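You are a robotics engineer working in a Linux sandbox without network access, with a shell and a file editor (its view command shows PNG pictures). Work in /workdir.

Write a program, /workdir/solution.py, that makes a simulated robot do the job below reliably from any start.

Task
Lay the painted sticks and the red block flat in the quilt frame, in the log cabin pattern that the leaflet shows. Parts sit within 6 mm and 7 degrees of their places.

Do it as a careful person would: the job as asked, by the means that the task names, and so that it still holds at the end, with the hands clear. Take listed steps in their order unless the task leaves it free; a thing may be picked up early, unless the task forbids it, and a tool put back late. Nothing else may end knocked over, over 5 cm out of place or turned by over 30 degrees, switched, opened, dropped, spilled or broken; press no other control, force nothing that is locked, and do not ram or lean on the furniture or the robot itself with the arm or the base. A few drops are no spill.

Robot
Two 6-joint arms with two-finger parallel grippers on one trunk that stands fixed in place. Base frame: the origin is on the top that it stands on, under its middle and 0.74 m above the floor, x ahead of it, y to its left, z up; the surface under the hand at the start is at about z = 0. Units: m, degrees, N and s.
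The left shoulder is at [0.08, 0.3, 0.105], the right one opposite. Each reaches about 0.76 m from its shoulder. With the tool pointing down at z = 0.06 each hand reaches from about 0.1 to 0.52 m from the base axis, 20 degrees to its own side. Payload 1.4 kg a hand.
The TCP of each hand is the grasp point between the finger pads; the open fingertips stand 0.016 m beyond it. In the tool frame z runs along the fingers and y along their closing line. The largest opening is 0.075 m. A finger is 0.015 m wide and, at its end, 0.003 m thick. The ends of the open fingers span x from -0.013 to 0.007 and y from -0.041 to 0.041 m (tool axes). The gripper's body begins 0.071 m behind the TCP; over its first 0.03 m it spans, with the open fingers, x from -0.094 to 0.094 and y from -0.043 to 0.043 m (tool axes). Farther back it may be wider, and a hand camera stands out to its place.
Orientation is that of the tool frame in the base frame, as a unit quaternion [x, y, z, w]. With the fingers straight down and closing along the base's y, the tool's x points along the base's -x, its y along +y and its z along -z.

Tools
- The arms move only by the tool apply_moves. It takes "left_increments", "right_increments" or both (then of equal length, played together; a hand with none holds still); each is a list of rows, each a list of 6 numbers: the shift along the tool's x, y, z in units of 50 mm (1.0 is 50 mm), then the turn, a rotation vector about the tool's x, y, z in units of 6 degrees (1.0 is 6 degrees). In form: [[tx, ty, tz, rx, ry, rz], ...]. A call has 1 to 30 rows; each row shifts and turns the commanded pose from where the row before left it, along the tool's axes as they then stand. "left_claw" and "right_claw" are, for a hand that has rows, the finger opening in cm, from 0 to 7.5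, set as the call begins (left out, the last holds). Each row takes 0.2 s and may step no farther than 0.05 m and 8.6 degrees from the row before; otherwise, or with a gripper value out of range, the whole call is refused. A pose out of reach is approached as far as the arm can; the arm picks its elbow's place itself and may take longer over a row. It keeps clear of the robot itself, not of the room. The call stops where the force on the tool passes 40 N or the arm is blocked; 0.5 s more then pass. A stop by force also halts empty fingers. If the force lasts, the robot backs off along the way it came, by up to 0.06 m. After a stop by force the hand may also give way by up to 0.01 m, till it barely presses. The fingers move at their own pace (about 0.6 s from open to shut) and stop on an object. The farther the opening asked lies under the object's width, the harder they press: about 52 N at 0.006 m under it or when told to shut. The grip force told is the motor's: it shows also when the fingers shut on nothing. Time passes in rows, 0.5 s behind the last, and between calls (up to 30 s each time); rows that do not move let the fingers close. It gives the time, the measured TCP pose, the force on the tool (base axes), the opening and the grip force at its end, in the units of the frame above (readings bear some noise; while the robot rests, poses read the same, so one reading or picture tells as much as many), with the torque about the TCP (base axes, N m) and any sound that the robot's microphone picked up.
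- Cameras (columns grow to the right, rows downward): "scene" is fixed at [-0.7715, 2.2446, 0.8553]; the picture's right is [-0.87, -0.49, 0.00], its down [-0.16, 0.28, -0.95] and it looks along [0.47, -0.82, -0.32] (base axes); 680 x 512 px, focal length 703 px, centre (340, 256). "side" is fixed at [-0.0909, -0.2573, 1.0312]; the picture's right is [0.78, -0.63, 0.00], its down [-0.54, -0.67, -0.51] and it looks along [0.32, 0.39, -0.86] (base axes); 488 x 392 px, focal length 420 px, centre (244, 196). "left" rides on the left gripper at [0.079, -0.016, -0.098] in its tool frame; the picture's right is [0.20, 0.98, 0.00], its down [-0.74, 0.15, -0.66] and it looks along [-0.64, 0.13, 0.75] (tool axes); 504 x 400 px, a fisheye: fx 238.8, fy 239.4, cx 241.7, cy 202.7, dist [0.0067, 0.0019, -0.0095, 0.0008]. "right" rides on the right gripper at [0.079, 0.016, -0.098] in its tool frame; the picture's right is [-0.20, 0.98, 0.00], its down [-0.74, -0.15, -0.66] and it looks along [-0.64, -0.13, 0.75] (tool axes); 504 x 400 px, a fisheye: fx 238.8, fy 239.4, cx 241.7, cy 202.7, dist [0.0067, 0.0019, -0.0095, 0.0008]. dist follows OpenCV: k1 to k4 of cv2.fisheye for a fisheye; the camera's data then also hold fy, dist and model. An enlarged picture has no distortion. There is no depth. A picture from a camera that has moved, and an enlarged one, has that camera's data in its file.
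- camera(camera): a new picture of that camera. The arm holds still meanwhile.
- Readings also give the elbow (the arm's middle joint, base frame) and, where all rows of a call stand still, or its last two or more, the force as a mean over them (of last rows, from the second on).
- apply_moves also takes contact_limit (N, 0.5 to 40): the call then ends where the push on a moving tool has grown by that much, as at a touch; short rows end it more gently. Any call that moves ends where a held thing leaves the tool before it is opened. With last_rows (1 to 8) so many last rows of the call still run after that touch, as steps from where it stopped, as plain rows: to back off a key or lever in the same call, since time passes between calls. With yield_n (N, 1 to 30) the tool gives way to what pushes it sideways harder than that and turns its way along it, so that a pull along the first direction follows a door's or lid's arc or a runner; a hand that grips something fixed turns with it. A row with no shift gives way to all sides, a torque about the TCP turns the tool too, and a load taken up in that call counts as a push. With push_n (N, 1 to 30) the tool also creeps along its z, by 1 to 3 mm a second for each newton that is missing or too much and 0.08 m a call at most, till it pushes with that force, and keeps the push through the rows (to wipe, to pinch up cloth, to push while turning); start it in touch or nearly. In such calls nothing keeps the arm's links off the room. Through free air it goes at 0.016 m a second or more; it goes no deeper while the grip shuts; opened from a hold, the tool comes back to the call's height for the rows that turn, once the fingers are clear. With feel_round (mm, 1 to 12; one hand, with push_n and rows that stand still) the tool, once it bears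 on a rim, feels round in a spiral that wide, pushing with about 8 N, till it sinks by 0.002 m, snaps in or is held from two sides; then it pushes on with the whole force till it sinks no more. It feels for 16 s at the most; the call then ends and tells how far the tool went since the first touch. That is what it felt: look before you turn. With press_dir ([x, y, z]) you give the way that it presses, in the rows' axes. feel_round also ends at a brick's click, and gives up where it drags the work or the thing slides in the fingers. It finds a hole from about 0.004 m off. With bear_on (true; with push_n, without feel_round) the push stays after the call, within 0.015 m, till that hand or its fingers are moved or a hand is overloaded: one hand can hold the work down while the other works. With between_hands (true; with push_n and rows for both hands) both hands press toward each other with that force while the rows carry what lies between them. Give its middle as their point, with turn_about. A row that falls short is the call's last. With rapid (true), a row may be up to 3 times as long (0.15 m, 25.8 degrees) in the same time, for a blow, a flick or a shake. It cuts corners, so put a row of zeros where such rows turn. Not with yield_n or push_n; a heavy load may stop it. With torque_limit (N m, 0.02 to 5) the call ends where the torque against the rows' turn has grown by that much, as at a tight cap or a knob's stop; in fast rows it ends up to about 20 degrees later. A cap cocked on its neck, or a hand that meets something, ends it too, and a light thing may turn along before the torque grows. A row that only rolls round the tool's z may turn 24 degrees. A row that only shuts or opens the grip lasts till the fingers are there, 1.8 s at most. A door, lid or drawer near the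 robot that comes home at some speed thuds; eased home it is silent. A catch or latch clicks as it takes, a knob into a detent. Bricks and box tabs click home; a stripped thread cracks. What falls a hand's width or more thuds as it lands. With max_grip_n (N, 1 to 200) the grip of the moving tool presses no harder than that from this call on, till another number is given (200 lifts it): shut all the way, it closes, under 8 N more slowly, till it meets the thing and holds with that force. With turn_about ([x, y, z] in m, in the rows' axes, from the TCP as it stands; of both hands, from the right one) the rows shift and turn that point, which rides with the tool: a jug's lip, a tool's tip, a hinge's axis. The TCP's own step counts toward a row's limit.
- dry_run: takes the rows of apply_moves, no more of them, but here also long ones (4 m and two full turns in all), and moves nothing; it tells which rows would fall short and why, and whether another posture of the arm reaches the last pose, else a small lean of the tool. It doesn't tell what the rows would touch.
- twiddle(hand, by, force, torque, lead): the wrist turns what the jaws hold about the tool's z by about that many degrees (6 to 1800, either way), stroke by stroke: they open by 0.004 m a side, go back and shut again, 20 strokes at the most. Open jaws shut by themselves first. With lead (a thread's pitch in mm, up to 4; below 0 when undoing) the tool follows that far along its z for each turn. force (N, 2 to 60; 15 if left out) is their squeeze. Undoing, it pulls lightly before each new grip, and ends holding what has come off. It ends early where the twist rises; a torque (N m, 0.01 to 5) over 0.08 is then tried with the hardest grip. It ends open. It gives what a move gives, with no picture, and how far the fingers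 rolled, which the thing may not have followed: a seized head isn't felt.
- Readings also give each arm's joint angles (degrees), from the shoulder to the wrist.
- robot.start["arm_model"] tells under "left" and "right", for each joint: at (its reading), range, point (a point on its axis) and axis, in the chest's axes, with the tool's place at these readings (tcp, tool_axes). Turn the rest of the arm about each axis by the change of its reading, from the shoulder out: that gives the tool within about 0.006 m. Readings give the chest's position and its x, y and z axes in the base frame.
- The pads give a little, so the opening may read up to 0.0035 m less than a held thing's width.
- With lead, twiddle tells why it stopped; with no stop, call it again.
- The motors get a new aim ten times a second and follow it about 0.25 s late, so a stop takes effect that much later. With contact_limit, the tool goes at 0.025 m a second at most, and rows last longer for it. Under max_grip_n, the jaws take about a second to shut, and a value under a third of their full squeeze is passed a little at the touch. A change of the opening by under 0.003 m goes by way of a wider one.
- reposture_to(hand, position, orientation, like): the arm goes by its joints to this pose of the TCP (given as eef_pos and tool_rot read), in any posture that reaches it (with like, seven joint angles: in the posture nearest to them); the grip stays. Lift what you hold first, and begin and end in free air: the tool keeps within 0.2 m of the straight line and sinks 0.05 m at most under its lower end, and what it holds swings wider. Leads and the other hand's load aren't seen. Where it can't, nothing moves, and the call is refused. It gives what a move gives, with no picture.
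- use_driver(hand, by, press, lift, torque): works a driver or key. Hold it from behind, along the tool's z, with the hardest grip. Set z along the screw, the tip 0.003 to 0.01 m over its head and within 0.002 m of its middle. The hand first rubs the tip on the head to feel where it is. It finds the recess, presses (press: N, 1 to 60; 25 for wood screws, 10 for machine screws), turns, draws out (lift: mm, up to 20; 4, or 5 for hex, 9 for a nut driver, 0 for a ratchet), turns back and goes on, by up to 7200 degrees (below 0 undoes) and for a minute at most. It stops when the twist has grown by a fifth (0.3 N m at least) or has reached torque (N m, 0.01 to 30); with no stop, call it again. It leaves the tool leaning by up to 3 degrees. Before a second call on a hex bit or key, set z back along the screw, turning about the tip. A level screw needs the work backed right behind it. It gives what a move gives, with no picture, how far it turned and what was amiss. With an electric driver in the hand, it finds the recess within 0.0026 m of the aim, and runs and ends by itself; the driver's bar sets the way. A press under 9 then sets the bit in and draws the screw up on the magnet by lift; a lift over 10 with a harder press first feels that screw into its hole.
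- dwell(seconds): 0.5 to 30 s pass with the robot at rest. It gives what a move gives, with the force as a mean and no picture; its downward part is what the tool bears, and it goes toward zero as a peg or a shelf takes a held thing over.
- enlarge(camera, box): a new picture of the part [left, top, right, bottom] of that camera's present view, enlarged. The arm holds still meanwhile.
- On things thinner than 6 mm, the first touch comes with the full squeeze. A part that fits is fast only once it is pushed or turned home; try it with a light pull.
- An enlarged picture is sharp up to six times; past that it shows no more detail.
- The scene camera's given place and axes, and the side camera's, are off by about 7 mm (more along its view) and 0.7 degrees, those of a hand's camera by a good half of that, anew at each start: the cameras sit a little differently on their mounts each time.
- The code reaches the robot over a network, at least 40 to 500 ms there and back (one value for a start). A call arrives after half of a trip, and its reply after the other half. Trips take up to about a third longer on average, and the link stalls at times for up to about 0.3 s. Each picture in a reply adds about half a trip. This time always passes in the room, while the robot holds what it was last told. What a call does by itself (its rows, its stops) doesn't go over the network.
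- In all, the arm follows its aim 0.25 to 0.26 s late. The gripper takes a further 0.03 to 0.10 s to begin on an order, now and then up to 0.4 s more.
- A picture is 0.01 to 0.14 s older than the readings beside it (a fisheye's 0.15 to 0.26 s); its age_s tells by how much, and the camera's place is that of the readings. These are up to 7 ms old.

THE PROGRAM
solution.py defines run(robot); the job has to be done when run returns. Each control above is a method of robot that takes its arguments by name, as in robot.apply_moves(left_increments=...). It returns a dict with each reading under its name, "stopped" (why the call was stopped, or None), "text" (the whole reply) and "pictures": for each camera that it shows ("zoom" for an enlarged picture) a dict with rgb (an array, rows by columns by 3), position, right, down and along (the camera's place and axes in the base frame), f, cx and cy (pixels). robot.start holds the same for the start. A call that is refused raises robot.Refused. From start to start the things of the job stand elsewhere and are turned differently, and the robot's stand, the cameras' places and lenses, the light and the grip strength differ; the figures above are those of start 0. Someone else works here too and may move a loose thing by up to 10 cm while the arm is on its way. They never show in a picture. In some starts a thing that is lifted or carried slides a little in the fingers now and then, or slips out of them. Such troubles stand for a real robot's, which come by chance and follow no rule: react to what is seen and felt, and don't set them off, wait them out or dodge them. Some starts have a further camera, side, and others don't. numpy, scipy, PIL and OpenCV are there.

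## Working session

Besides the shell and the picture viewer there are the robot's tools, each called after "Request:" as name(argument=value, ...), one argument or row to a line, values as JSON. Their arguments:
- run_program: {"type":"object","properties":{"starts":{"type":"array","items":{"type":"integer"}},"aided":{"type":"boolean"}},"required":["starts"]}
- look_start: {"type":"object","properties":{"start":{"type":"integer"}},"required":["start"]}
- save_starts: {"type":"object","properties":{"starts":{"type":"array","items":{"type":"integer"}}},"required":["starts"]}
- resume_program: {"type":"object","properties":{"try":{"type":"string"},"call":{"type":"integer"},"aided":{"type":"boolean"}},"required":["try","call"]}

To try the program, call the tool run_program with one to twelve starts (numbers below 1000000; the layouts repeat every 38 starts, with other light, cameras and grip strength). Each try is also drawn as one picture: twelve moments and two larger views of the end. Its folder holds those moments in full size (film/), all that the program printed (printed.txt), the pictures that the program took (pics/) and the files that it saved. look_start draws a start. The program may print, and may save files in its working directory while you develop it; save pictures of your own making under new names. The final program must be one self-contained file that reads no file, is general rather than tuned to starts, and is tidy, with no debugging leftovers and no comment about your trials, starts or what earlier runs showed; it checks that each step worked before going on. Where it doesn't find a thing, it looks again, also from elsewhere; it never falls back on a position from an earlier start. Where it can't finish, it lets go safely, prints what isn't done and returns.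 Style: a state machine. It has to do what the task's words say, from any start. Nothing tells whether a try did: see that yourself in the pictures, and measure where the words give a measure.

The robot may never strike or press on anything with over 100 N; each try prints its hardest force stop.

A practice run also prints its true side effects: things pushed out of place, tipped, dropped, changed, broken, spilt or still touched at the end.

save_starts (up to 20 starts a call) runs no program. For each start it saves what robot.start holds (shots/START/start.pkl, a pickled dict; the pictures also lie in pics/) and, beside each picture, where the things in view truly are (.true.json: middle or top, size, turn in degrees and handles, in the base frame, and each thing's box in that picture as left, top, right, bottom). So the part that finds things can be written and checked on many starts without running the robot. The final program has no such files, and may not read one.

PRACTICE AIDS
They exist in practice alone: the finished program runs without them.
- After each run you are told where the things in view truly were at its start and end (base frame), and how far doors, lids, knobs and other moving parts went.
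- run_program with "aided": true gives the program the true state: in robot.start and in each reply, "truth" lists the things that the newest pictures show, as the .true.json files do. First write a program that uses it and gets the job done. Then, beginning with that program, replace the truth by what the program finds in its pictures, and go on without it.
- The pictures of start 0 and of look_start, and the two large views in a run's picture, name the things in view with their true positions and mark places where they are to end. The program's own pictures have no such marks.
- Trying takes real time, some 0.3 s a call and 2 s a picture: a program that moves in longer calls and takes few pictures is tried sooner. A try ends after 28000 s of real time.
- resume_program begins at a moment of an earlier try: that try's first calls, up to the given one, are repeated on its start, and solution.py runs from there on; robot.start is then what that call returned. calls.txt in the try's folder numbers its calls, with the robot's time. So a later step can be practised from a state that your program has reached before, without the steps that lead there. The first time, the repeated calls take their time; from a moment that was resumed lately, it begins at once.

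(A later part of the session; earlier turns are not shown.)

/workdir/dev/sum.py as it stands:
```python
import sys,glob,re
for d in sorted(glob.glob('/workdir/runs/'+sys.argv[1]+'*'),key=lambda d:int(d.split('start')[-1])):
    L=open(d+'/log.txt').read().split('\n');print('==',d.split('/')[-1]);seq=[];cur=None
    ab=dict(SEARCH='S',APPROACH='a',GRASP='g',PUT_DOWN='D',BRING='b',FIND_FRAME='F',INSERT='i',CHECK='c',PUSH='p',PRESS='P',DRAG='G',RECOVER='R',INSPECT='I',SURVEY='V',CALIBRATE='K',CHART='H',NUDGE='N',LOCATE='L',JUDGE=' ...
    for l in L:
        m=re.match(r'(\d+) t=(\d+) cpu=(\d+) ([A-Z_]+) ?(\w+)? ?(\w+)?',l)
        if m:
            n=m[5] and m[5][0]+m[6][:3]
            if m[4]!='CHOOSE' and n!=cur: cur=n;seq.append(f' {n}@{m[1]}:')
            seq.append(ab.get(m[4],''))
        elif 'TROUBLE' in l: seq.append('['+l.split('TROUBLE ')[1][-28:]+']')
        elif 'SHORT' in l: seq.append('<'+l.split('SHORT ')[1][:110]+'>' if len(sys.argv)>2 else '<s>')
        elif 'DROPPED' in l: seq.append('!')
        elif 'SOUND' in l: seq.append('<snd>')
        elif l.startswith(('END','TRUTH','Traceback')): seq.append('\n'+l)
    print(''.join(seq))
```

Request:
run_program(
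  starts=[61,62,63,64,65,66,67,68,69,70,71,72],
  aided=true,
)

```text
start 61: the program ran to its end; ended at 1657 s after 1051 calls; force stops 0; side effects: none; picture: runs/028_start61/film.png
truly, at the start (base frame, m): quilt frame middle [0.399, 0.203, 0.01], turned -92.0 degrees; red block middle [0.183, 0.278, 0.009], turned 99.0 degrees; short yellow stick middle [0.114, 0.52, 0.009], turned -84.0 degrees; long yellow stick middle [0.418, 0.56, 0.014], turned 144.0 degrees; short teal stick middle [0.29, -0.321, 0.009], turned -167.0 degrees; long teal stick middle [0.286, 0.015, 0.014], turned 176.0 degrees; short pink stick middle [0.446, 0.5, 0.014], turned 26.0 degrees; long pink stick middle [0.367, 0.379, 0.014], turned -163.0 degrees; short purple stick middle [0.106, -0.066, 0.009], turned -70.0 degrees; long purple stick middle [0.406, -0.036, 0.014], turned 36.0 degrees; short beige stick middle [0.614, 0.509, 0.009], turned 143.0 degrees; long beige stick middle [0.428, 0.45, 0.014], turned 12.0 degrees; short blue stick middle [0.269, -0.087, 0.014], turned -178.0 degrees; long blue stick middle [0.41, -0.17, 0.014], turned 0.0 degrees; short white stick middle [0.229, 0.706, 0.009], turned -170.0 degrees; long white stick middle [0.3, 0.518, 0.014], turned -157.0 degrees
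truly, at the end (base frame, m): quilt frame middle [0.399, 0.202, 0.01], turned -92.0 degrees; red block middle [0.397, 0.201, 0.02], turned -92.0 degrees; short yellow stick middle [0.398, 0.174, 0.02], turned 178.0 degrees; long yellow stick middle [0.428, 0.191, 0.02], turned 88.0 degrees; short teal stick middle [0.407, 0.231, 0.02], turned -2.0 degrees; long teal stick middle [0.37, 0.203, 0.02], turned -92.0 degrees; short pink stick middle [0.396, 0.156, 0.02], turned -2.0 degrees; long pink stick middle [0.445, 0.191, 0.02], turned 88.0 degrees; short purple stick middle [0.408, 0.248, 0.02], turned -2.0 degrees; long purple stick middle [0.353, 0.203, 0.02], turned -92.0 degrees; short beige stick middle [0.397, 0.138, 0.02], turned 178.0 degrees; long beige stick middle [0.463, 0.191, 0.02], turned -92.0 degrees; short blue stick middle [0.411, 0.266, 0.02], turned 178.0 degrees; long blue stick middle [0.335, 0.204, 0.02], turned 88.0 degrees; short white stick middle [0.396, 0.121, 0.02], turned 178.0 degrees; long white stick middle [0.48, 0.191, 0.02], turned 88.0 degrees
All parts lie in the frame.

start 62: the program ran to its end; ended at 1676 s after 1121 calls; force stops 0; side effects: none; picture: runs/028_start62/film.png
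truly, at the start (base frame, m): quilt frame middle [0.318, 0.275, 0.01], turned -90.0 degrees; red block middle [0.531, 0.59, 0.009], turned 4.0 degrees; short yellow stick middle [0.157, 0.345, 0.009], turned -126.0 degrees; long yellow stick middle [0.407, 0.513, 0.014], turned -79.0 degrees; short teal stick middle [0.142, 0.223, 0.009], turned -53.0 degrees; long teal stick middle [0.461, 0.122, 0.014], turned -160.0 degrees; short pink stick middle [0.298, 0.47, 0.014], turned 162.0 degrees; long pink stick middle [0.409, 0.433, 0.009], turned -178.0 degrees; short purple stick middle [0.359, -0.148, 0.009], turned -3.0 degrees; long purple stick middle [0.434, 0.033, 0.014], turned 0.0 degrees; short beige stick middle [0.08, 0.493, 0.009], turned 53.0 degrees; long beige stick middle [0.417, 0.807, 0.009], turned 16.0 degrees; short blue stick middle [0.113, 0.072, 0.009], turned 100.0 degrees; long blue stick middle [0.416, -0.067, 0.014], turned 0.0 degrees; short white stick middle [0.292, 0.642, 0.014], turned -17.0 degrees; long white stick middle [0.401, 0.585, 0.014], turned 0.0 degrees
truly, at the end (base frame, m): quilt frame middle [0.318, 0.275, 0.01], turned -90.0 degrees; red block middle [0.316, 0.273, 0.02], turned 0.0 degrees; short yellow stick middle [0.317, 0.246, 0.02], turned 0.0 degrees; long yellow stick middle [0.346, 0.268, 0.02], turned 89.0 degrees; short teal stick middle [0.329, 0.304, 0.02], turned 180.0 degrees; long teal stick middle [0.289, 0.276, 0.02], turned -90.0 degrees; short pink stick middle [0.316, 0.229, 0.02], turned 180.0 degrees; long pink stick middle [0.364, 0.267, 0.02], turned -91.0 degrees; short purple stick middle [0.329, 0.321, 0.02], turned 0.0 degrees; long purple stick middle [0.272, 0.276, 0.02],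 turned 90.0 degrees; short beige stick middle [0.316, 0.211, 0.02], turned 0.0 degrees; long beige stick middle [0.382, 0.267, 0.02], turned -91.0 degrees; short blue stick middle [0.328, 0.339, 0.02], turned 180.0 degrees; long blue stick middle [0.254, 0.276, 0.02], turned -90.0 degrees; short white stick middle [0.318, 0.194, 0.02], turned 0.0 degrees; long white stick middle [0.399, 0.265, 0.02], turned -90.0 degrees
All parts lie in the frame.

start 63: the program ran to its end; ended at 2025 s after 1105 calls; force stops 0; side effects: none; picture: runs/028_start63/film.png
truly, at the start (base frame, m): quilt frame middle [0.314, 0.168, 0.01], turned -89.0 degrees; red block middle [0.156, 0.173, 0.009], turned 65.0 degrees; short yellow stick middle [0.397, 0.42, 0.014], turned -20.0 degrees; long yellow stick middle [0.471, 0.656, 0.009], turned -172.0 degrees; short teal stick middle [0.104, -0.134, 0.009], turned -137.0 degrees; long teal stick middle [0.427, 0.027, 0.014], turned -174.0 degrees; short pink stick middle [0.456, 0.552, 0.014], turned 101.0 degrees; long pink stick middle [0.336, 0.372, 0.014], turned -164.0 degrees; short purple stick middle [0.375, -0.052, 0.014], turned -111.0 degrees; long purple stick middle [0.428, -0.288, 0.009], turned -155.0 degrees; short beige stick middle [0.339, 0.488, 0.014], turned 174.0 degrees; long beige stick middle [0.352, 0.522, 0.014], turned -3.0 degrees; short blue stick middle [0.471, 0.149, 0.009], turned -106.0 degrees; long blue stick middle [0.429, -0.191, 0.014], turned 168.0 degrees; short white stick middle [0.282, 0.571, 0.014], turned -4.0 degrees; long white stick middle [0.664, 0.517, 0.009], turned -100.0 degrees
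truly, at the end (base frame, m): quilt frame middle [0.314, 0.168, 0.01], turned -89.0 degrees; red block middle [0.312, 0.167, 0.02], turned -90.0 degrees; short yellow stick middle [0.312, 0.14, 0.02], turned 1.0 degrees; long yellow stick middle [0.343, 0.158, 0.02], turned 91.0 degrees; short teal stick middle [0.324, 0.197, 0.02], turned 1.0 degrees; long teal stick middle [0.285, 0.167, 0.02], turned -89.0 degrees; short pink stick middle [0.313, 0.122, 0.02], turned -179.0 degrees; long pink stick middle [0.361, 0.159, 0.02], turned 91.0 degrees; short purple stick middle [0.323, 0.215, 0.02], turned 1.0 degrees; long purple stick middle [0.268, 0.167, 0.02], turned -89.0 degrees; short beige stick middle [0.314, 0.104, 0.02], turned -179.0 degrees; long beige stick middle [0.378, 0.16, 0.02], turned -89.0 degrees; short blue stick middle [0.323, 0.232, 0.02], turned -179.0 degrees; long blue stick middle [0.25, 0.167, 0.02], turned -89.0 degrees; short white stick middle [0.314, 0.087, 0.02], turned 1.0 degrees; long white stick middle [0.396, 0.16, 0.02], turned -89.0 degrees
long teal stick: the fingers shut to 0 mm, which is not its width
All parts lie in the frame.

start 64: the program ran to its end; ended at 1905 s after 1103 calls; force stops 0; side effects: none; picture: runs/028_start64/film.png
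truly, at the start (base frame, m): quilt frame middle [0.265, 0.245, 0.01], turned -90.0 degrees; red block middle [0.194, 0.547, 0.014], turned 163.0 degrees; short yellow stick middle [0.294, 0.592, 0.014], turned -142.0 degrees; long yellow stick middle [0.593, 0.577, 0.009], turned -93.0 degrees; short teal stick middle [0.334, -0.221, 0.009], turned 15.0 degrees; long teal stick middle [0.379, 0.052, 0.014], turned -60.0 degrees; short pink stick middle [0.287, 0.38, 0.009], turned -174.0 degrees; long pink stick middle [0.347, 0.615, 0.014], turned 98.0 degrees; short purple stick middle [0.287, 0.109, 0.009], turned -4.0 degrees; long purple stick middle [0.443, 0.218, 0.009], turned 63.0 degrees; short beige stick middle [0.204, 0.618, 0.014], turned 156.0 degrees; long beige stick middle [0.408, 0.459, 0.014], turned 126.0 degrees; short blue stick middle [0.35, -0.113, 0.014], turned 0.0 degrees; long blue stick middle [0.184, -0.217, 0.009], turned 19.0 degrees; short white stick middle [0.037, 0.5, 0.009], turned -82.0 degrees; long white stick middle [0.351, 0.535, 0.014], turned 0.0 degrees
truly, at the end (base frame, m): quilt frame middle [0.265, 0.245, 0.01], turned -90.0 degrees; red block middle [0.263, 0.245, 0.02], turned 90.0 degrees; short yellow stick middle [0.263, 0.216, 0.02], turned 180.0 degrees; long yellow stick middle [0.294, 0.235, 0.02], turned 90.0 degrees; short teal stick middle [0.275, 0.274, 0.02], turned 0.0 degrees; long teal stick middle [0.236, 0.246, 0.02], turned -90.0 degrees; short pink stick middle [0.264, 0.199, 0.02], turned 180.0 degrees; long pink stick middle [0.311, 0.235, 0.02], turned -90.0 degrees; short purple stick middle [0.275, 0.291, 0.02], turned 0.0 degrees; long purple stick middle [0.219, 0.246, 0.02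], turned -90.0 degrees; short beige stick middle [0.266, 0.181, 0.02], turned 0.0 degrees; long beige stick middle [0.329, 0.236, 0.02], turned 90.0 degrees; short blue stick middle [0.275, 0.309, 0.02], turned 0.0 degrees; long blue stick middle [0.201, 0.245, 0.02], turned -90.0 degrees; short white stick middle [0.265, 0.163, 0.02], turned 180.0 degrees; long white stick middle [0.347, 0.236, 0.02], turned -90.0 degrees
long pink stick: the fingers shut to 0 mm, which is not its width
All parts lie in the frame.

start 65: the program ran to its end; ended at 1947 s after 1022 calls; force stops 0; side effects: none; picture: runs/028_start65/film.png
truly, at the start (base frame, m): quilt frame middle [0.32, 0.179, 0.01], turned -86.0 degrees; red block middle [0.239, 0.371, 0.014], turned -32.0 degrees; short yellow stick middle [0.223, 0.531, 0.014], turned 112.0 degrees; long yellow stick middle [0.473, 0.694, 0.009], turned -117.0 degrees; short teal stick middle [0.266, -0.072, 0.014], turned 129.0 degrees; long teal stick middle [0.236, -0.154, 0.014], turned 61.0 degrees; short pink stick middle [0.234, 0.649, 0.009], turned 24.0 degrees; long pink stick middle [0.323, 0.374, 0.014], turned 10.0 degrees; short purple stick middle [0.427, -0.157, 0.014], turned 6.0 degrees; long purple stick middle [0.254, 0.015, 0.014], turned 174.0 degrees; short beige stick middle [0.658, 0.518, 0.009], turned -115.0 degrees; long beige stick middle [0.413, 0.431, 0.014], turned 0.0 degrees; short blue stick middle [0.114, -0.094, 0.009], turned 108.0 degrees; long blue stick middle [0.346, -0.203, 0.014], turned 0.0 degrees; short white stick middle [0.348, 0.577, 0.014], turned 8.0 degrees; long white stick middle [0.395, 0.481, 0.014], turned 0.0 degrees
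truly, at the end (base frame, m): quilt frame middle [0.32, 0.179, 0.01], turned -86.0 degrees; red block middle [0.318, 0.179, 0.02], turned 4.0 degrees; short yellow stick middle [0.322, 0.15, 0.02], turned 4.0 degrees; long yellow stick middle [0.349, 0.17, 0.02], turned 94.0 degrees; short teal stick middle [0.328, 0.208, 0.02], turned -176.0 degrees; long teal stick middle [0.291, 0.178, 0.02], turned 94.0 degrees; short pink stick middle [0.322, 0.132, 0.02], turned 4.0 degrees; long pink stick middle [0.367, 0.173, 0.02], turned -86.0 degrees; short purple stick middle [0.325, 0.226, 0.02], turned 4.0 degrees; long purple stick middle [0.274, 0.176, 0.02], turned 94.0 degrees; short beige stick middle [0.324, 0.115, 0.02], turned -176.0 degrees; long beige stick middle [0.384, 0.175, 0.02], turned -86.0 degrees; short blue stick middle [0.325, 0.243, 0.02], turned -176.0 degrees; long blue stick middle [0.256, 0.173, 0.02], turned 94.0 degrees; short white stick middle [0.326, 0.097, 0.02], turned 4.0 degrees; long white stick middle [0.402, 0.176, 0.02], turned -86.0 degrees
All parts lie in the frame.

start 66: the program ran to its end; ended at 2044 s after 1127 calls; force stops 0; side effects: none; picture: runs/028_start66/film.png
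truly, at the start (base frame, m): quilt frame middle [0.327, 0.186, 0.01], turned -92.0 degrees; red block middle [0.352, 0.539, 0.014], turned 15.0 degrees; short yellow stick middle [0.139, 0.339, 0.009], turned 134.0 degrees; long yellow stick middle [0.23, 0.414, 0.014], turned -145.0 degrees; short teal stick middle [0.447, 0.001, 0.014], turned -178.0 degrees; long teal stick middle [0.463, 0.223, 0.009], turned 89.0 degrees; short pink stick middle [0.152, 0.252, 0.009], turned -3.0 degrees; long pink stick middle [0.517, 0.662, 0.009], turned -168.0 degrees; short purple stick middle [0.142, -0.087, 0.009], turned -88.0 degrees; long purple stick middle [0.435, -0.08, 0.014], turned 1.0 degrees; short beige stick middle [0.33, 0.67, 0.009], turned 13.0 degrees; long beige stick middle [0.297, 0.452, 0.014], turned 89.0 degrees; short blue stick middle [0.288, -0.082, 0.014], turned 1.0 degrees; long blue stick middle [0.396, -0.174, 0.014], turned -142.0 degrees; short white stick middle [0.63, 0.663, 0.009], turned 107.0 degrees; long white stick middle [0.323, 0.325, 0.009], turned 0.0 degrees
truly, at the end (base frame, m): quilt frame middle [0.327, 0.186, 0.01], turned -92.0 degrees; red block middle [0.326, 0.185, 0.02], turned 178.0 degrees; short yellow stick middle [0.325, 0.157, 0.02], turned -2.0 degrees; long yellow stick middle [0.356, 0.175, 0.02], turned 88.0 degrees; short teal stick middle [0.339, 0.214, 0.02], turned 178.0 degrees; long teal stick middle [0.299, 0.188, 0.02], turned -92.0 degrees; short pink stick middle [0.324, 0.14, 0.02], turned 178.0 degrees; long pink stick middle [0.373, 0.175, 0.02], turned 88.0 degrees; short purple stick middle [0.339, 0.232, 0.02], turned -2.0 degrees; long purple stick middle [0.281, 0.186, 0.02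], turned 88.0 degrees; short beige stick middle [0.324, 0.122, 0.02], turned -2.0 degrees; long beige stick middle [0.391, 0.175, 0.02], turned -92.0 degrees; short blue stick middle [0.338, 0.25, 0.02], turned -2.0 degrees; long blue stick middle [0.263, 0.187, 0.02], turned -92.0 degrees; short white stick middle [0.324, 0.104, 0.02], turned -2.0 degrees; long white stick middle [0.409, 0.175, 0.02], turned -92.0 degrees
long purple stick: a pose is out of the right arm's reach
All parts lie in the frame.

start 67: the program ran to its end; ended at 1615 s after 1083 calls; force stops 0; side effects: none; picture: runs/028_start67/film.png
truly, at the start (base frame, m): quilt frame middle [0.315, 0.195, 0.01], turned -90.0 degrees; red block middle [0.399, 0.553, 0.014], turned -154.0 degrees; short yellow stick middle [0.116, 0.451, 0.009], turned -171.0 degrees; long yellow stick middle [0.431, 0.388, 0.014], turned 4.0 degrees; short teal stick middle [0.4, -0.367, 0.009], turned 38.0 degrees; long teal stick middle [0.454, 0.004, 0.014], turned 52.0 degrees; short pink stick middle [0.309, 0.52, 0.014], turned -116.0 degrees; long pink stick middle [0.485, 0.249, 0.009], turned -54.0 degrees; short purple stick middle [0.435, -0.247, 0.009], turned -2.0 degrees; long purple stick middle [0.428, -0.07, 0.014], turned 0.0 degrees; short beige stick middle [0.255, 0.565, 0.014], turned -91.0 degrees; long beige stick middle [0.419, 0.435, 0.014], turned 0.0 degrees; short blue stick middle [0.281, -0.07, 0.014], turned 0.0 degrees; long blue stick middle [0.41, -0.17, 0.014], turned 0.0 degrees; short white stick middle [0.512, 0.763, 0.009], turned 68.0 degrees; long white stick middle [0.567, 0.48, 0.009], turned 73.0 degrees
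truly, at the end (base frame, m): quilt frame middle [0.315, 0.195, 0.01], turned -90.0 degrees; red block middle [0.313, 0.194, 0.02], turned 0.0 degrees; short yellow stick middle [0.314, 0.166, 0.02], turned 180.0 degrees; long yellow stick middle [0.344, 0.185, 0.02], turned -90.0 degrees; short teal stick middle [0.325, 0.224, 0.02], turned 0.0 degrees; long teal stick middle [0.286, 0.194, 0.02], turned 90.0 degrees; short pink stick middle [0.314, 0.149, 0.02], turned -180.0 degrees; long pink stick middle [0.361, 0.186, 0.02], turned -90.0 degrees; short purple stick middle [0.325, 0.241, 0.02], turned -180.0 degrees; long purple stick middle [0.269, 0.196, 0.02], turned -90.0 degrees; short beige stick middle [0.314, 0.131, 0.02], turned -180.0 degrees; long beige stick middle [0.379, 0.186, 0.02], turned -90.0 degrees; short blue stick middle [0.323, 0.259, 0.02], turned 0.0 degrees; long blue stick middle [0.251, 0.194, 0.02], turned 90.0 degrees; short white stick middle [0.314, 0.114, 0.02], turned 0.0 degrees; long white stick middle [0.397, 0.186, 0.02], turned -90.0 degrees
All parts lie in the frame.

start 68: the program ran to its end; ended at 1604 s after 1049 calls; force stops 0; side effects: none; picture: runs/028_start68/film.png
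truly, at the start (base frame, m): quilt frame middle [0.35, -0.115, 0.01], turned 99.0 degrees; red block middle [0.503, -0.103, 0.009], turned 180.0 degrees; short yellow stick middle [0.125, 0.151, 0.009], turned 53.0 degrees; long yellow stick middle [0.362, 0.351, 0.009], turned 128.0 degrees; short teal stick middle [0.461, -0.486, 0.014], turned 78.0 degrees; long teal stick middle [0.446, -0.32, 0.014], turned 0.0 degrees; short pink stick middle [0.141, -0.122, 0.009], turned -43.0 degrees; long pink stick middle [0.611, 0.182, 0.009], turned 133.0 degrees; short purple stick middle [0.252, -0.499, 0.014], turned 148.0 degrees; long purple stick middle [0.428, -0.37, 0.014], turned 0.0 degrees; short beige stick middle [0.299, 0.215, 0.014], turned -175.0 degrees; long beige stick middle [0.121, -0.005, 0.009], turned -80.0 degrees; short blue stick middle [0.179, -0.254, 0.009], turned 89.0 degrees; long blue stick middle [0.343, -0.622, 0.009], turned 23.0 degrees; short white stick middle [0.302, 0.265, 0.014], turned 6.0 degrees; long white stick middle [0.331, 0.099, 0.014], turned -151.0 degrees
truly, at the end (base frame, m): quilt frame middle [0.35, -0.115, 0.01], turned 99.0 degrees; red block middle [0.348, -0.116, 0.02], turned -171.0 degrees; short yellow stick middle [0.353, -0.144, 0.02], turned 9.0 degrees; long yellow stick middle [0.38, -0.118, 0.02], turned 99.0 degrees; short teal stick middle [0.354, -0.085, 0.02], turned -171.0 degrees; long teal stick middle [0.322, -0.118, 0.02], turned 99.0 degrees; short pink stick middle [0.356, -0.161, 0.02], turned -171.0 degrees; long pink stick middle [0.397, -0.116, 0.02], turned 99.0 degrees; short purple stick middle [0.353, -0.068, 0.02], turned -171.0 degrees; long purple stick middle [0.304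, -0.121, 0.02], turned 99.0 degrees; short beige stick middle [0.359, -0.179, 0.02], turned 9.0 degrees; long beige stick middle [0.415, -0.115, 0.02], turned -81.0 degrees; short blue stick middle [0.35, -0.05, 0.02], turned 9.0 degrees; long blue stick middle [0.287, -0.125, 0.02], turned -81.0 degrees; short white stick middle [0.363, -0.196, 0.02], turned -171.0 degrees; long white stick middle [0.432, -0.112, 0.02], turned -81.0 degrees
All parts lie in the frame.

start 69: the program ran to its end; ended at 1647 s after 998 calls; force stops 0; side effects: none; picture: runs/028_start69/film.png
truly, at the start (base frame, m): quilt frame middle [0.312, 0.178, 0.01], turned -91.0 degrees; red block middle [0.389, 0.361, 0.014], turned 167.0 degrees; short yellow stick middle [0.524, 0.655, 0.009], turned -153.0 degrees; long yellow stick middle [0.278, 0.365, 0.014], turned -158.0 degrees; short teal stick middle [0.154, 0.21, 0.009], turned 124.0 degrees; long teal stick middle [0.476, 0.075, 0.009], turned 160.0 degrees; short pink stick middle [0.272, 0.466, 0.014], turned -114.0 degrees; long pink stick middle [0.43, 0.521, 0.014], turned 1.0 degrees; short purple stick middle [0.263, -0.17, 0.014], turned 0.0 degrees; long purple stick middle [0.445, -0.009, 0.014], turned -28.0 degrees; short beige stick middle [0.337, 0.666, 0.009], turned -8.0 degrees; long beige stick middle [0.414, 0.421, 0.014], turned 1.0 degrees; short blue stick middle [0.113, -0.085, 0.009], turned -91.0 degrees; long blue stick middle [0.41, -0.17, 0.014], turned 0.0 degrees; short white stick middle [0.334, 0.583, 0.014], turned -170.0 degrees; long white stick middle [0.395, 0.47, 0.014], turned 1.0 degrees
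truly, at the end (base frame, m): quilt frame middle [0.312, 0.177, 0.01], turned -91.0 degrees; red block middle [0.314, 0.175, 0.02], turned -1.0 degrees; short yellow stick middle [0.309, 0.149, 0.02], turned 179.0 degrees; long yellow stick middle [0.341, 0.166, 0.02], turned 89.0 degrees; short teal stick middle [0.321, 0.206, 0.02], turned 179.0 degrees; long teal stick middle [0.283, 0.179, 0.02], turned 89.0 degrees; short pink stick middle [0.309, 0.131, 0.02], turned 179.0 degrees; long pink stick middle [0.358, 0.167, 0.02], turned -91.0 degrees; short purple stick middle [0.322, 0.224, 0.02], turned 179.0 degrees; long purple stick middle [0.266, 0.179, 0.02], turned -91.0 degrees; short beige stick middle [0.309, 0.114, 0.02], turned -1.0 degrees; long beige stick middle [0.376, 0.167, 0.02], turned -91.0 degrees; short blue stick middle [0.322, 0.241, 0.02], turned -1.0 degrees; long blue stick middle [0.248, 0.178, 0.02], turned 89.0 degrees; short white stick middle [0.309, 0.096, 0.02], turned 179.0 degrees; long white stick middle [0.393, 0.168, 0.02], turned -91.0 degrees
All parts lie in the frame.

start 70: the program ran to its end; ended at 1776 s after 1049 calls; force stops 0; side effects: none; picture: runs/028_start70/film.png
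truly, at the start (base frame, m): quilt frame middle [0.312, 0.079, 0.01], turned -93.0 degrees; red block middle [0.124, 0.177, 0.009], turned 180.0 degrees; short yellow stick middle [0.462, 0.472, 0.014], turned -14.0 degrees; long yellow stick middle [0.598, 0.358, 0.009], turned 160.0 degrees; short teal stick middle [0.153, -0.222, 0.009], turned 40.0 degrees; long teal stick middle [0.248, -0.1, 0.014], turned 165.0 degrees; short pink stick middle [0.299, 0.424, 0.014], turned -44.0 degrees; long pink stick middle [0.272, 0.225, 0.009], turned 179.0 degrees; short purple stick middle [0.263, -0.27, 0.014], turned 0.0 degrees; long purple stick middle [0.434, -0.153, 0.014], turned -56.0 degrees; short beige stick middle [0.149, 0.356, 0.009], turned 103.0 degrees; long beige stick middle [0.445, 0.346, 0.014], turned 135.0 degrees; short blue stick middle [0.291, -0.199, 0.014], turned 160.0 degrees; long blue stick middle [0.364, -0.429, 0.009], turned -155.0 degrees; short white stick middle [0.309, 0.625, 0.009], turned -25.0 degrees; long white stick middle [0.514, 0.608, 0.009], turned -170.0 degrees
truly, at the end (base frame, m): quilt frame middle [0.312, 0.079, 0.01], turned -93.0 degrees; red block middle [0.31, 0.08, 0.02], turned 89.0 degrees; short yellow stick middle [0.309, 0.05, 0.02], turned -3.0 degrees; long yellow stick middle [0.339, 0.067, 0.02], turned 88.0 degrees; short teal stick middle [0.322, 0.107, 0.02], turned 177.0 degrees; long teal stick middle [0.283, 0.082, 0.02], turned -93.0 degrees; short pink stick middle [0.309, 0.032, 0.02], turned -3.0 degrees; long pink stick middle [0.356, 0.069, 0.02], turned 88.0 degrees; short purple stick middle [0.322, 0.125, 0.02], turned -3.0 degrees; long purple stick middle [0.265, 0.082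, 0.02], turned 87.0 degrees; short beige stick middle [0.308, 0.015, 0.02], turned -3.0 degrees; long beige stick middle [0.375, 0.067, 0.02], turned 87.0 degrees; short blue stick middle [0.323, 0.142, 0.02], turned 177.0 degrees; long blue stick middle [0.248, 0.082, 0.02], turned -93.0 degrees; short white stick middle [0.308, -0.003, 0.02], turned -3.0 degrees; long white stick middle [0.393, 0.066, 0.02], turned 87.0 degrees
long white stick: the left arm was stopped: stopped in row 10 (left hand): the held thing left the tool; the commanded pose is now the measured one
All parts lie in the frame.

start 71: the simulator could not run this start; take another

start 72: the program ran to its end; ended at 1605 s after 1063 calls; force stops 0; side effects: none; picture: runs/028_start72/film.png
truly, at the start (base frame, m): quilt frame middle [0.335, 0.275, 0.01], turned 4.0 degrees; red block middle [0.283, 0.482, 0.014], turned -106.0 degrees; short yellow stick middle [0.431, 0.426, 0.009], turned -103.0 degrees; long yellow stick middle [0.587, 0.555, 0.009], turned 138.0 degrees; short teal stick middle [0.149, 0.014, 0.009], turned 84.0 degrees; long teal stick middle [0.507, 0.25, 0.009], turned -84.0 degrees; short pink stick middle [0.137, 0.407, 0.009], turned -169.0 degrees; long pink stick middle [0.479, 0.796, 0.009], turned -126.0 degrees; short purple stick middle [0.437, -0.215, 0.009], turned -141.0 degrees; long purple stick middle [0.428, 0.03, 0.014], turned 0.0 degrees; short beige stick middle [0.272, 0.635, 0.014], turned 0.0 degrees; long beige stick middle [0.419, 0.535, 0.014], turned 0.0 degrees; short blue stick middle [0.127, 0.126, 0.009], turned -127.0 degrees; long blue stick middle [0.41, -0.07, 0.014], turned 0.0 degrees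; short white stick middle [0.25, 0.8, 0.009], turned -15.0 degrees; long white stick middle [0.401, 0.585, 0.014], turned 0.0 degrees
truly, at the end (base frame, m): quilt frame middle [0.335, 0.275, 0.01], turned 4.0 degrees; red block middle [0.337, 0.276, 0.02], turned -85.0 degrees; short yellow stick middle [0.337, 0.246, 0.02], turned -176.0 degrees; long yellow stick middle [0.365, 0.267, 0.02], turned 94.0 degrees; short teal stick middle [0.344, 0.305, 0.02], turned -176.0 degrees; long teal stick middle [0.306, 0.273, 0.02], turned 94.0 degrees; short pink stick middle [0.338, 0.229, 0.02], turned -176.0 degrees; long pink stick middle [0.382, 0.271, 0.02], turned 94.0 degrees; short purple stick middle [0.342, 0.322, 0.02], turned 4.0 degrees; long purple stick middle [0.289, 0.272, 0.02], turned 94.0 degrees; short beige stick middle [0.34, 0.211, 0.02], turned 4.0 degrees; long beige stick middle [0.399, 0.272, 0.02], turned -86.0 degrees; short blue stick middle [0.34, 0.34, 0.02], turned 4.0 degrees; long blue stick middle [0.271, 0.271, 0.02], turned -86.0 degrees; short white stick middle [0.341, 0.194, 0.02], turned 4.0 degrees; long white stick middle [0.417, 0.272, 0.02], turned -86.0 degrees
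short beige stick: the fingers shut to 0 mm, which is not its width
All parts lie in the frame.
```

```bash
cd /workdir; python dev/sum.py 028 | sed -E 's/ [a-z]{4}@[0-9]+:(agD)?agbicpc\b//g' | cut -c1-300; python - <<'E'
import cv2,numpy as np
I=[cv2.imread(f'/workdir/runs/028_start{s}/film.png') for s in (72,68)];print(I[0].shape)
h=I[0].shape[0]
cv2.imwrite('/workdir/v/a.png',np.vstack([i[int(h*.6):] for i in I]))
E
```

```text
== 028_start61
VKH lwhi@219:Sagbicpc lpur@560:agbicPcpc rblo@996:agbicPcI
END 1050 1656.9 laid 17 troubles 0
TRUTH n 15 worst mm/deg/tilt [2.2 0.  0. ]
== 028_start62
VKH lpin@639:GagDagbicpc spin@734:aagbicpc rblo@1039:agDagbicPcI
END 1120 1675.9 laid 17 troubles 0
TRUTH n 15 worst mm/deg/tilt [2.8 1.  0. ]
== 028_start63
VKH lwhi@221:GSGagDagbicpc ltea@790:agDag[0 mm, which is not its width]RaSagbicpc rblo@1052:agbicPcI
END 1104 2024.3 laid 17 troubles 1
TRUTH n 15 worst mm/deg/tilt [2.6 1.  0. ]
== 028_start64
VKH swhi@267:Sagbicpc lpin@665:ag[0 mm, which is not its width]Raagbicpc lyel@932:Gagbicpc rblo@1047:agbicPcI
END 1102 1904.6 laid 17 troubles 1
TRUTH n 15 worst mm/deg/tilt [2. 0. 0.]
== 028_start65
VKH sbei@484:Gagbicpc rblo@962:agbicPcI
END 1021 1946.1 laid 17 troubles 0
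TRUTH n 15 worst mm/deg/tilt [2.1 0.  0. ]
== 028_start66
VKH swhi@266:GGaaagDagbicpc lpur@593:agbi[out of the right arm's reach]Rcpc syel@958:aSagDagbicpc rblo@1067:agbicPcI
END 1126 2043.1 laid 17 troubles 1
TRUTH n 15 worst mm/deg/tilt [2.1 0.  0. ]
== 028_start67
VKH spur@581:GagDagbicpc lyel@912:agbicpcpc rblo@1027:agbicPcI
END 1082 1614.6 laid 17 troubles 0
TRUTH n 15 worst mm/deg/tilt [2.2 0.  0. ]
== 028_start68
VKH sblu@404:agbicpcpc rblo@989:agbicPcI
END 1048 1603.6 laid 17 troubles 0
TRUTH n 15 worst mm/deg/tilt [2.2 0.  0. ]
== 028_start69
VKH lpur@518:agbicPcpc rblo@939:agbicPcI
END 997 1646.4 laid 17 troubles 0
TRUTH n 15 worst mm/deg/tilt [2.8 0.  0. ]
== 028_start70
VKH lwhi@219:agb[pose is now the measured one]RLagbicpc rblo@987:agbicPcI
END 1048 1775.5 laid 17 troubles 1
TRUTH n 15 worst mm/deg/tilt [ 2.4  2.  90. ]
== 028_start71
VKH sbla@171:ag[0 mm, which is not its width]RaSa<s>gbicpc stea@835:GSaaag[1 mm, which is not its width]Rag[0 mm, which is not its width]RG[no hand can get at it]RLGGagDagbicpc rblo@1168:agbicPcI
END 1226 2057.2 laid 17 troubles 4
TRUTH n 15 worst mm/deg/tilt [ 2.8  0.  90. ]
== 028_start72
VKH sbei@483:ag[0 mm, which is not its width]Raagbicpc lpur@559:agbicPcpc rblo@1008:agbicPcI
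END 1062 1605.2 laid 17 troubles 1
TRUTH n 15 worst mm/deg/tilt [2.2 1.  0. ]
(1000, 1280, 3)
```

View /workdir/v/a.png

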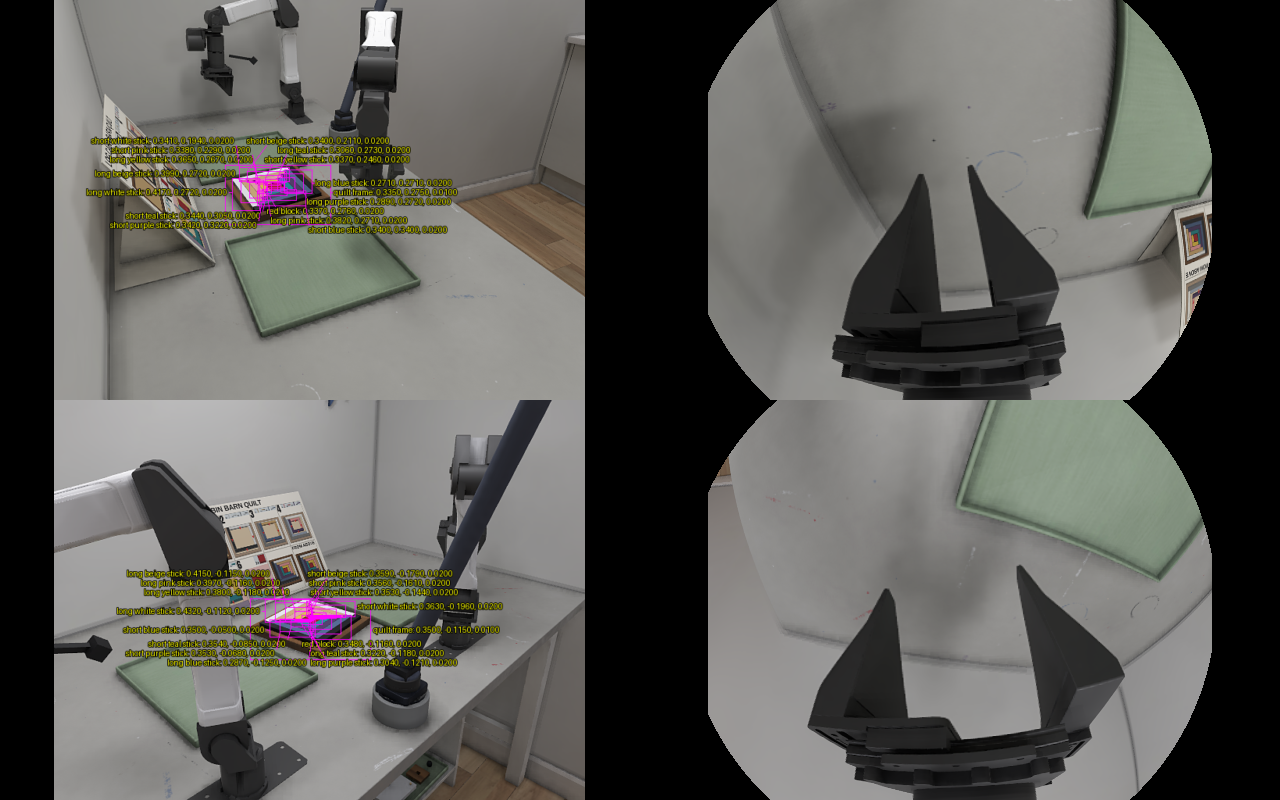

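```bash
cd /workdir; ls; wc -l src/*.py; cat dev/build.sh; cat solution.py | head -80
```

```text
dev
pics
runs
shots
solution.py
src
src_020
start0
v
    10 src/p00_head.py
    89 src/p10_geometry.py
    85 src/p20_kinematics.py
   121 src/p30_things.py
   268 src/p40_vision.py
   172 src/p50_calibration.py
   157 src/p60_arm.py
   154 src/p70_world.py
   211 src/p75_scout.py
   328 src/p80_planning.py
   493 src/p90_job.py
  2088 total
#!/bin/bash
cat /workdir/src/p*.py > /workdir/dev/quilt.py
import sys
sys.path.insert(0,'/workdir/dev')
import devkit
def run(robot):
    devkit.main(robot,until=lambda job,n:job.troubles>16 or job.rounds>14)
```

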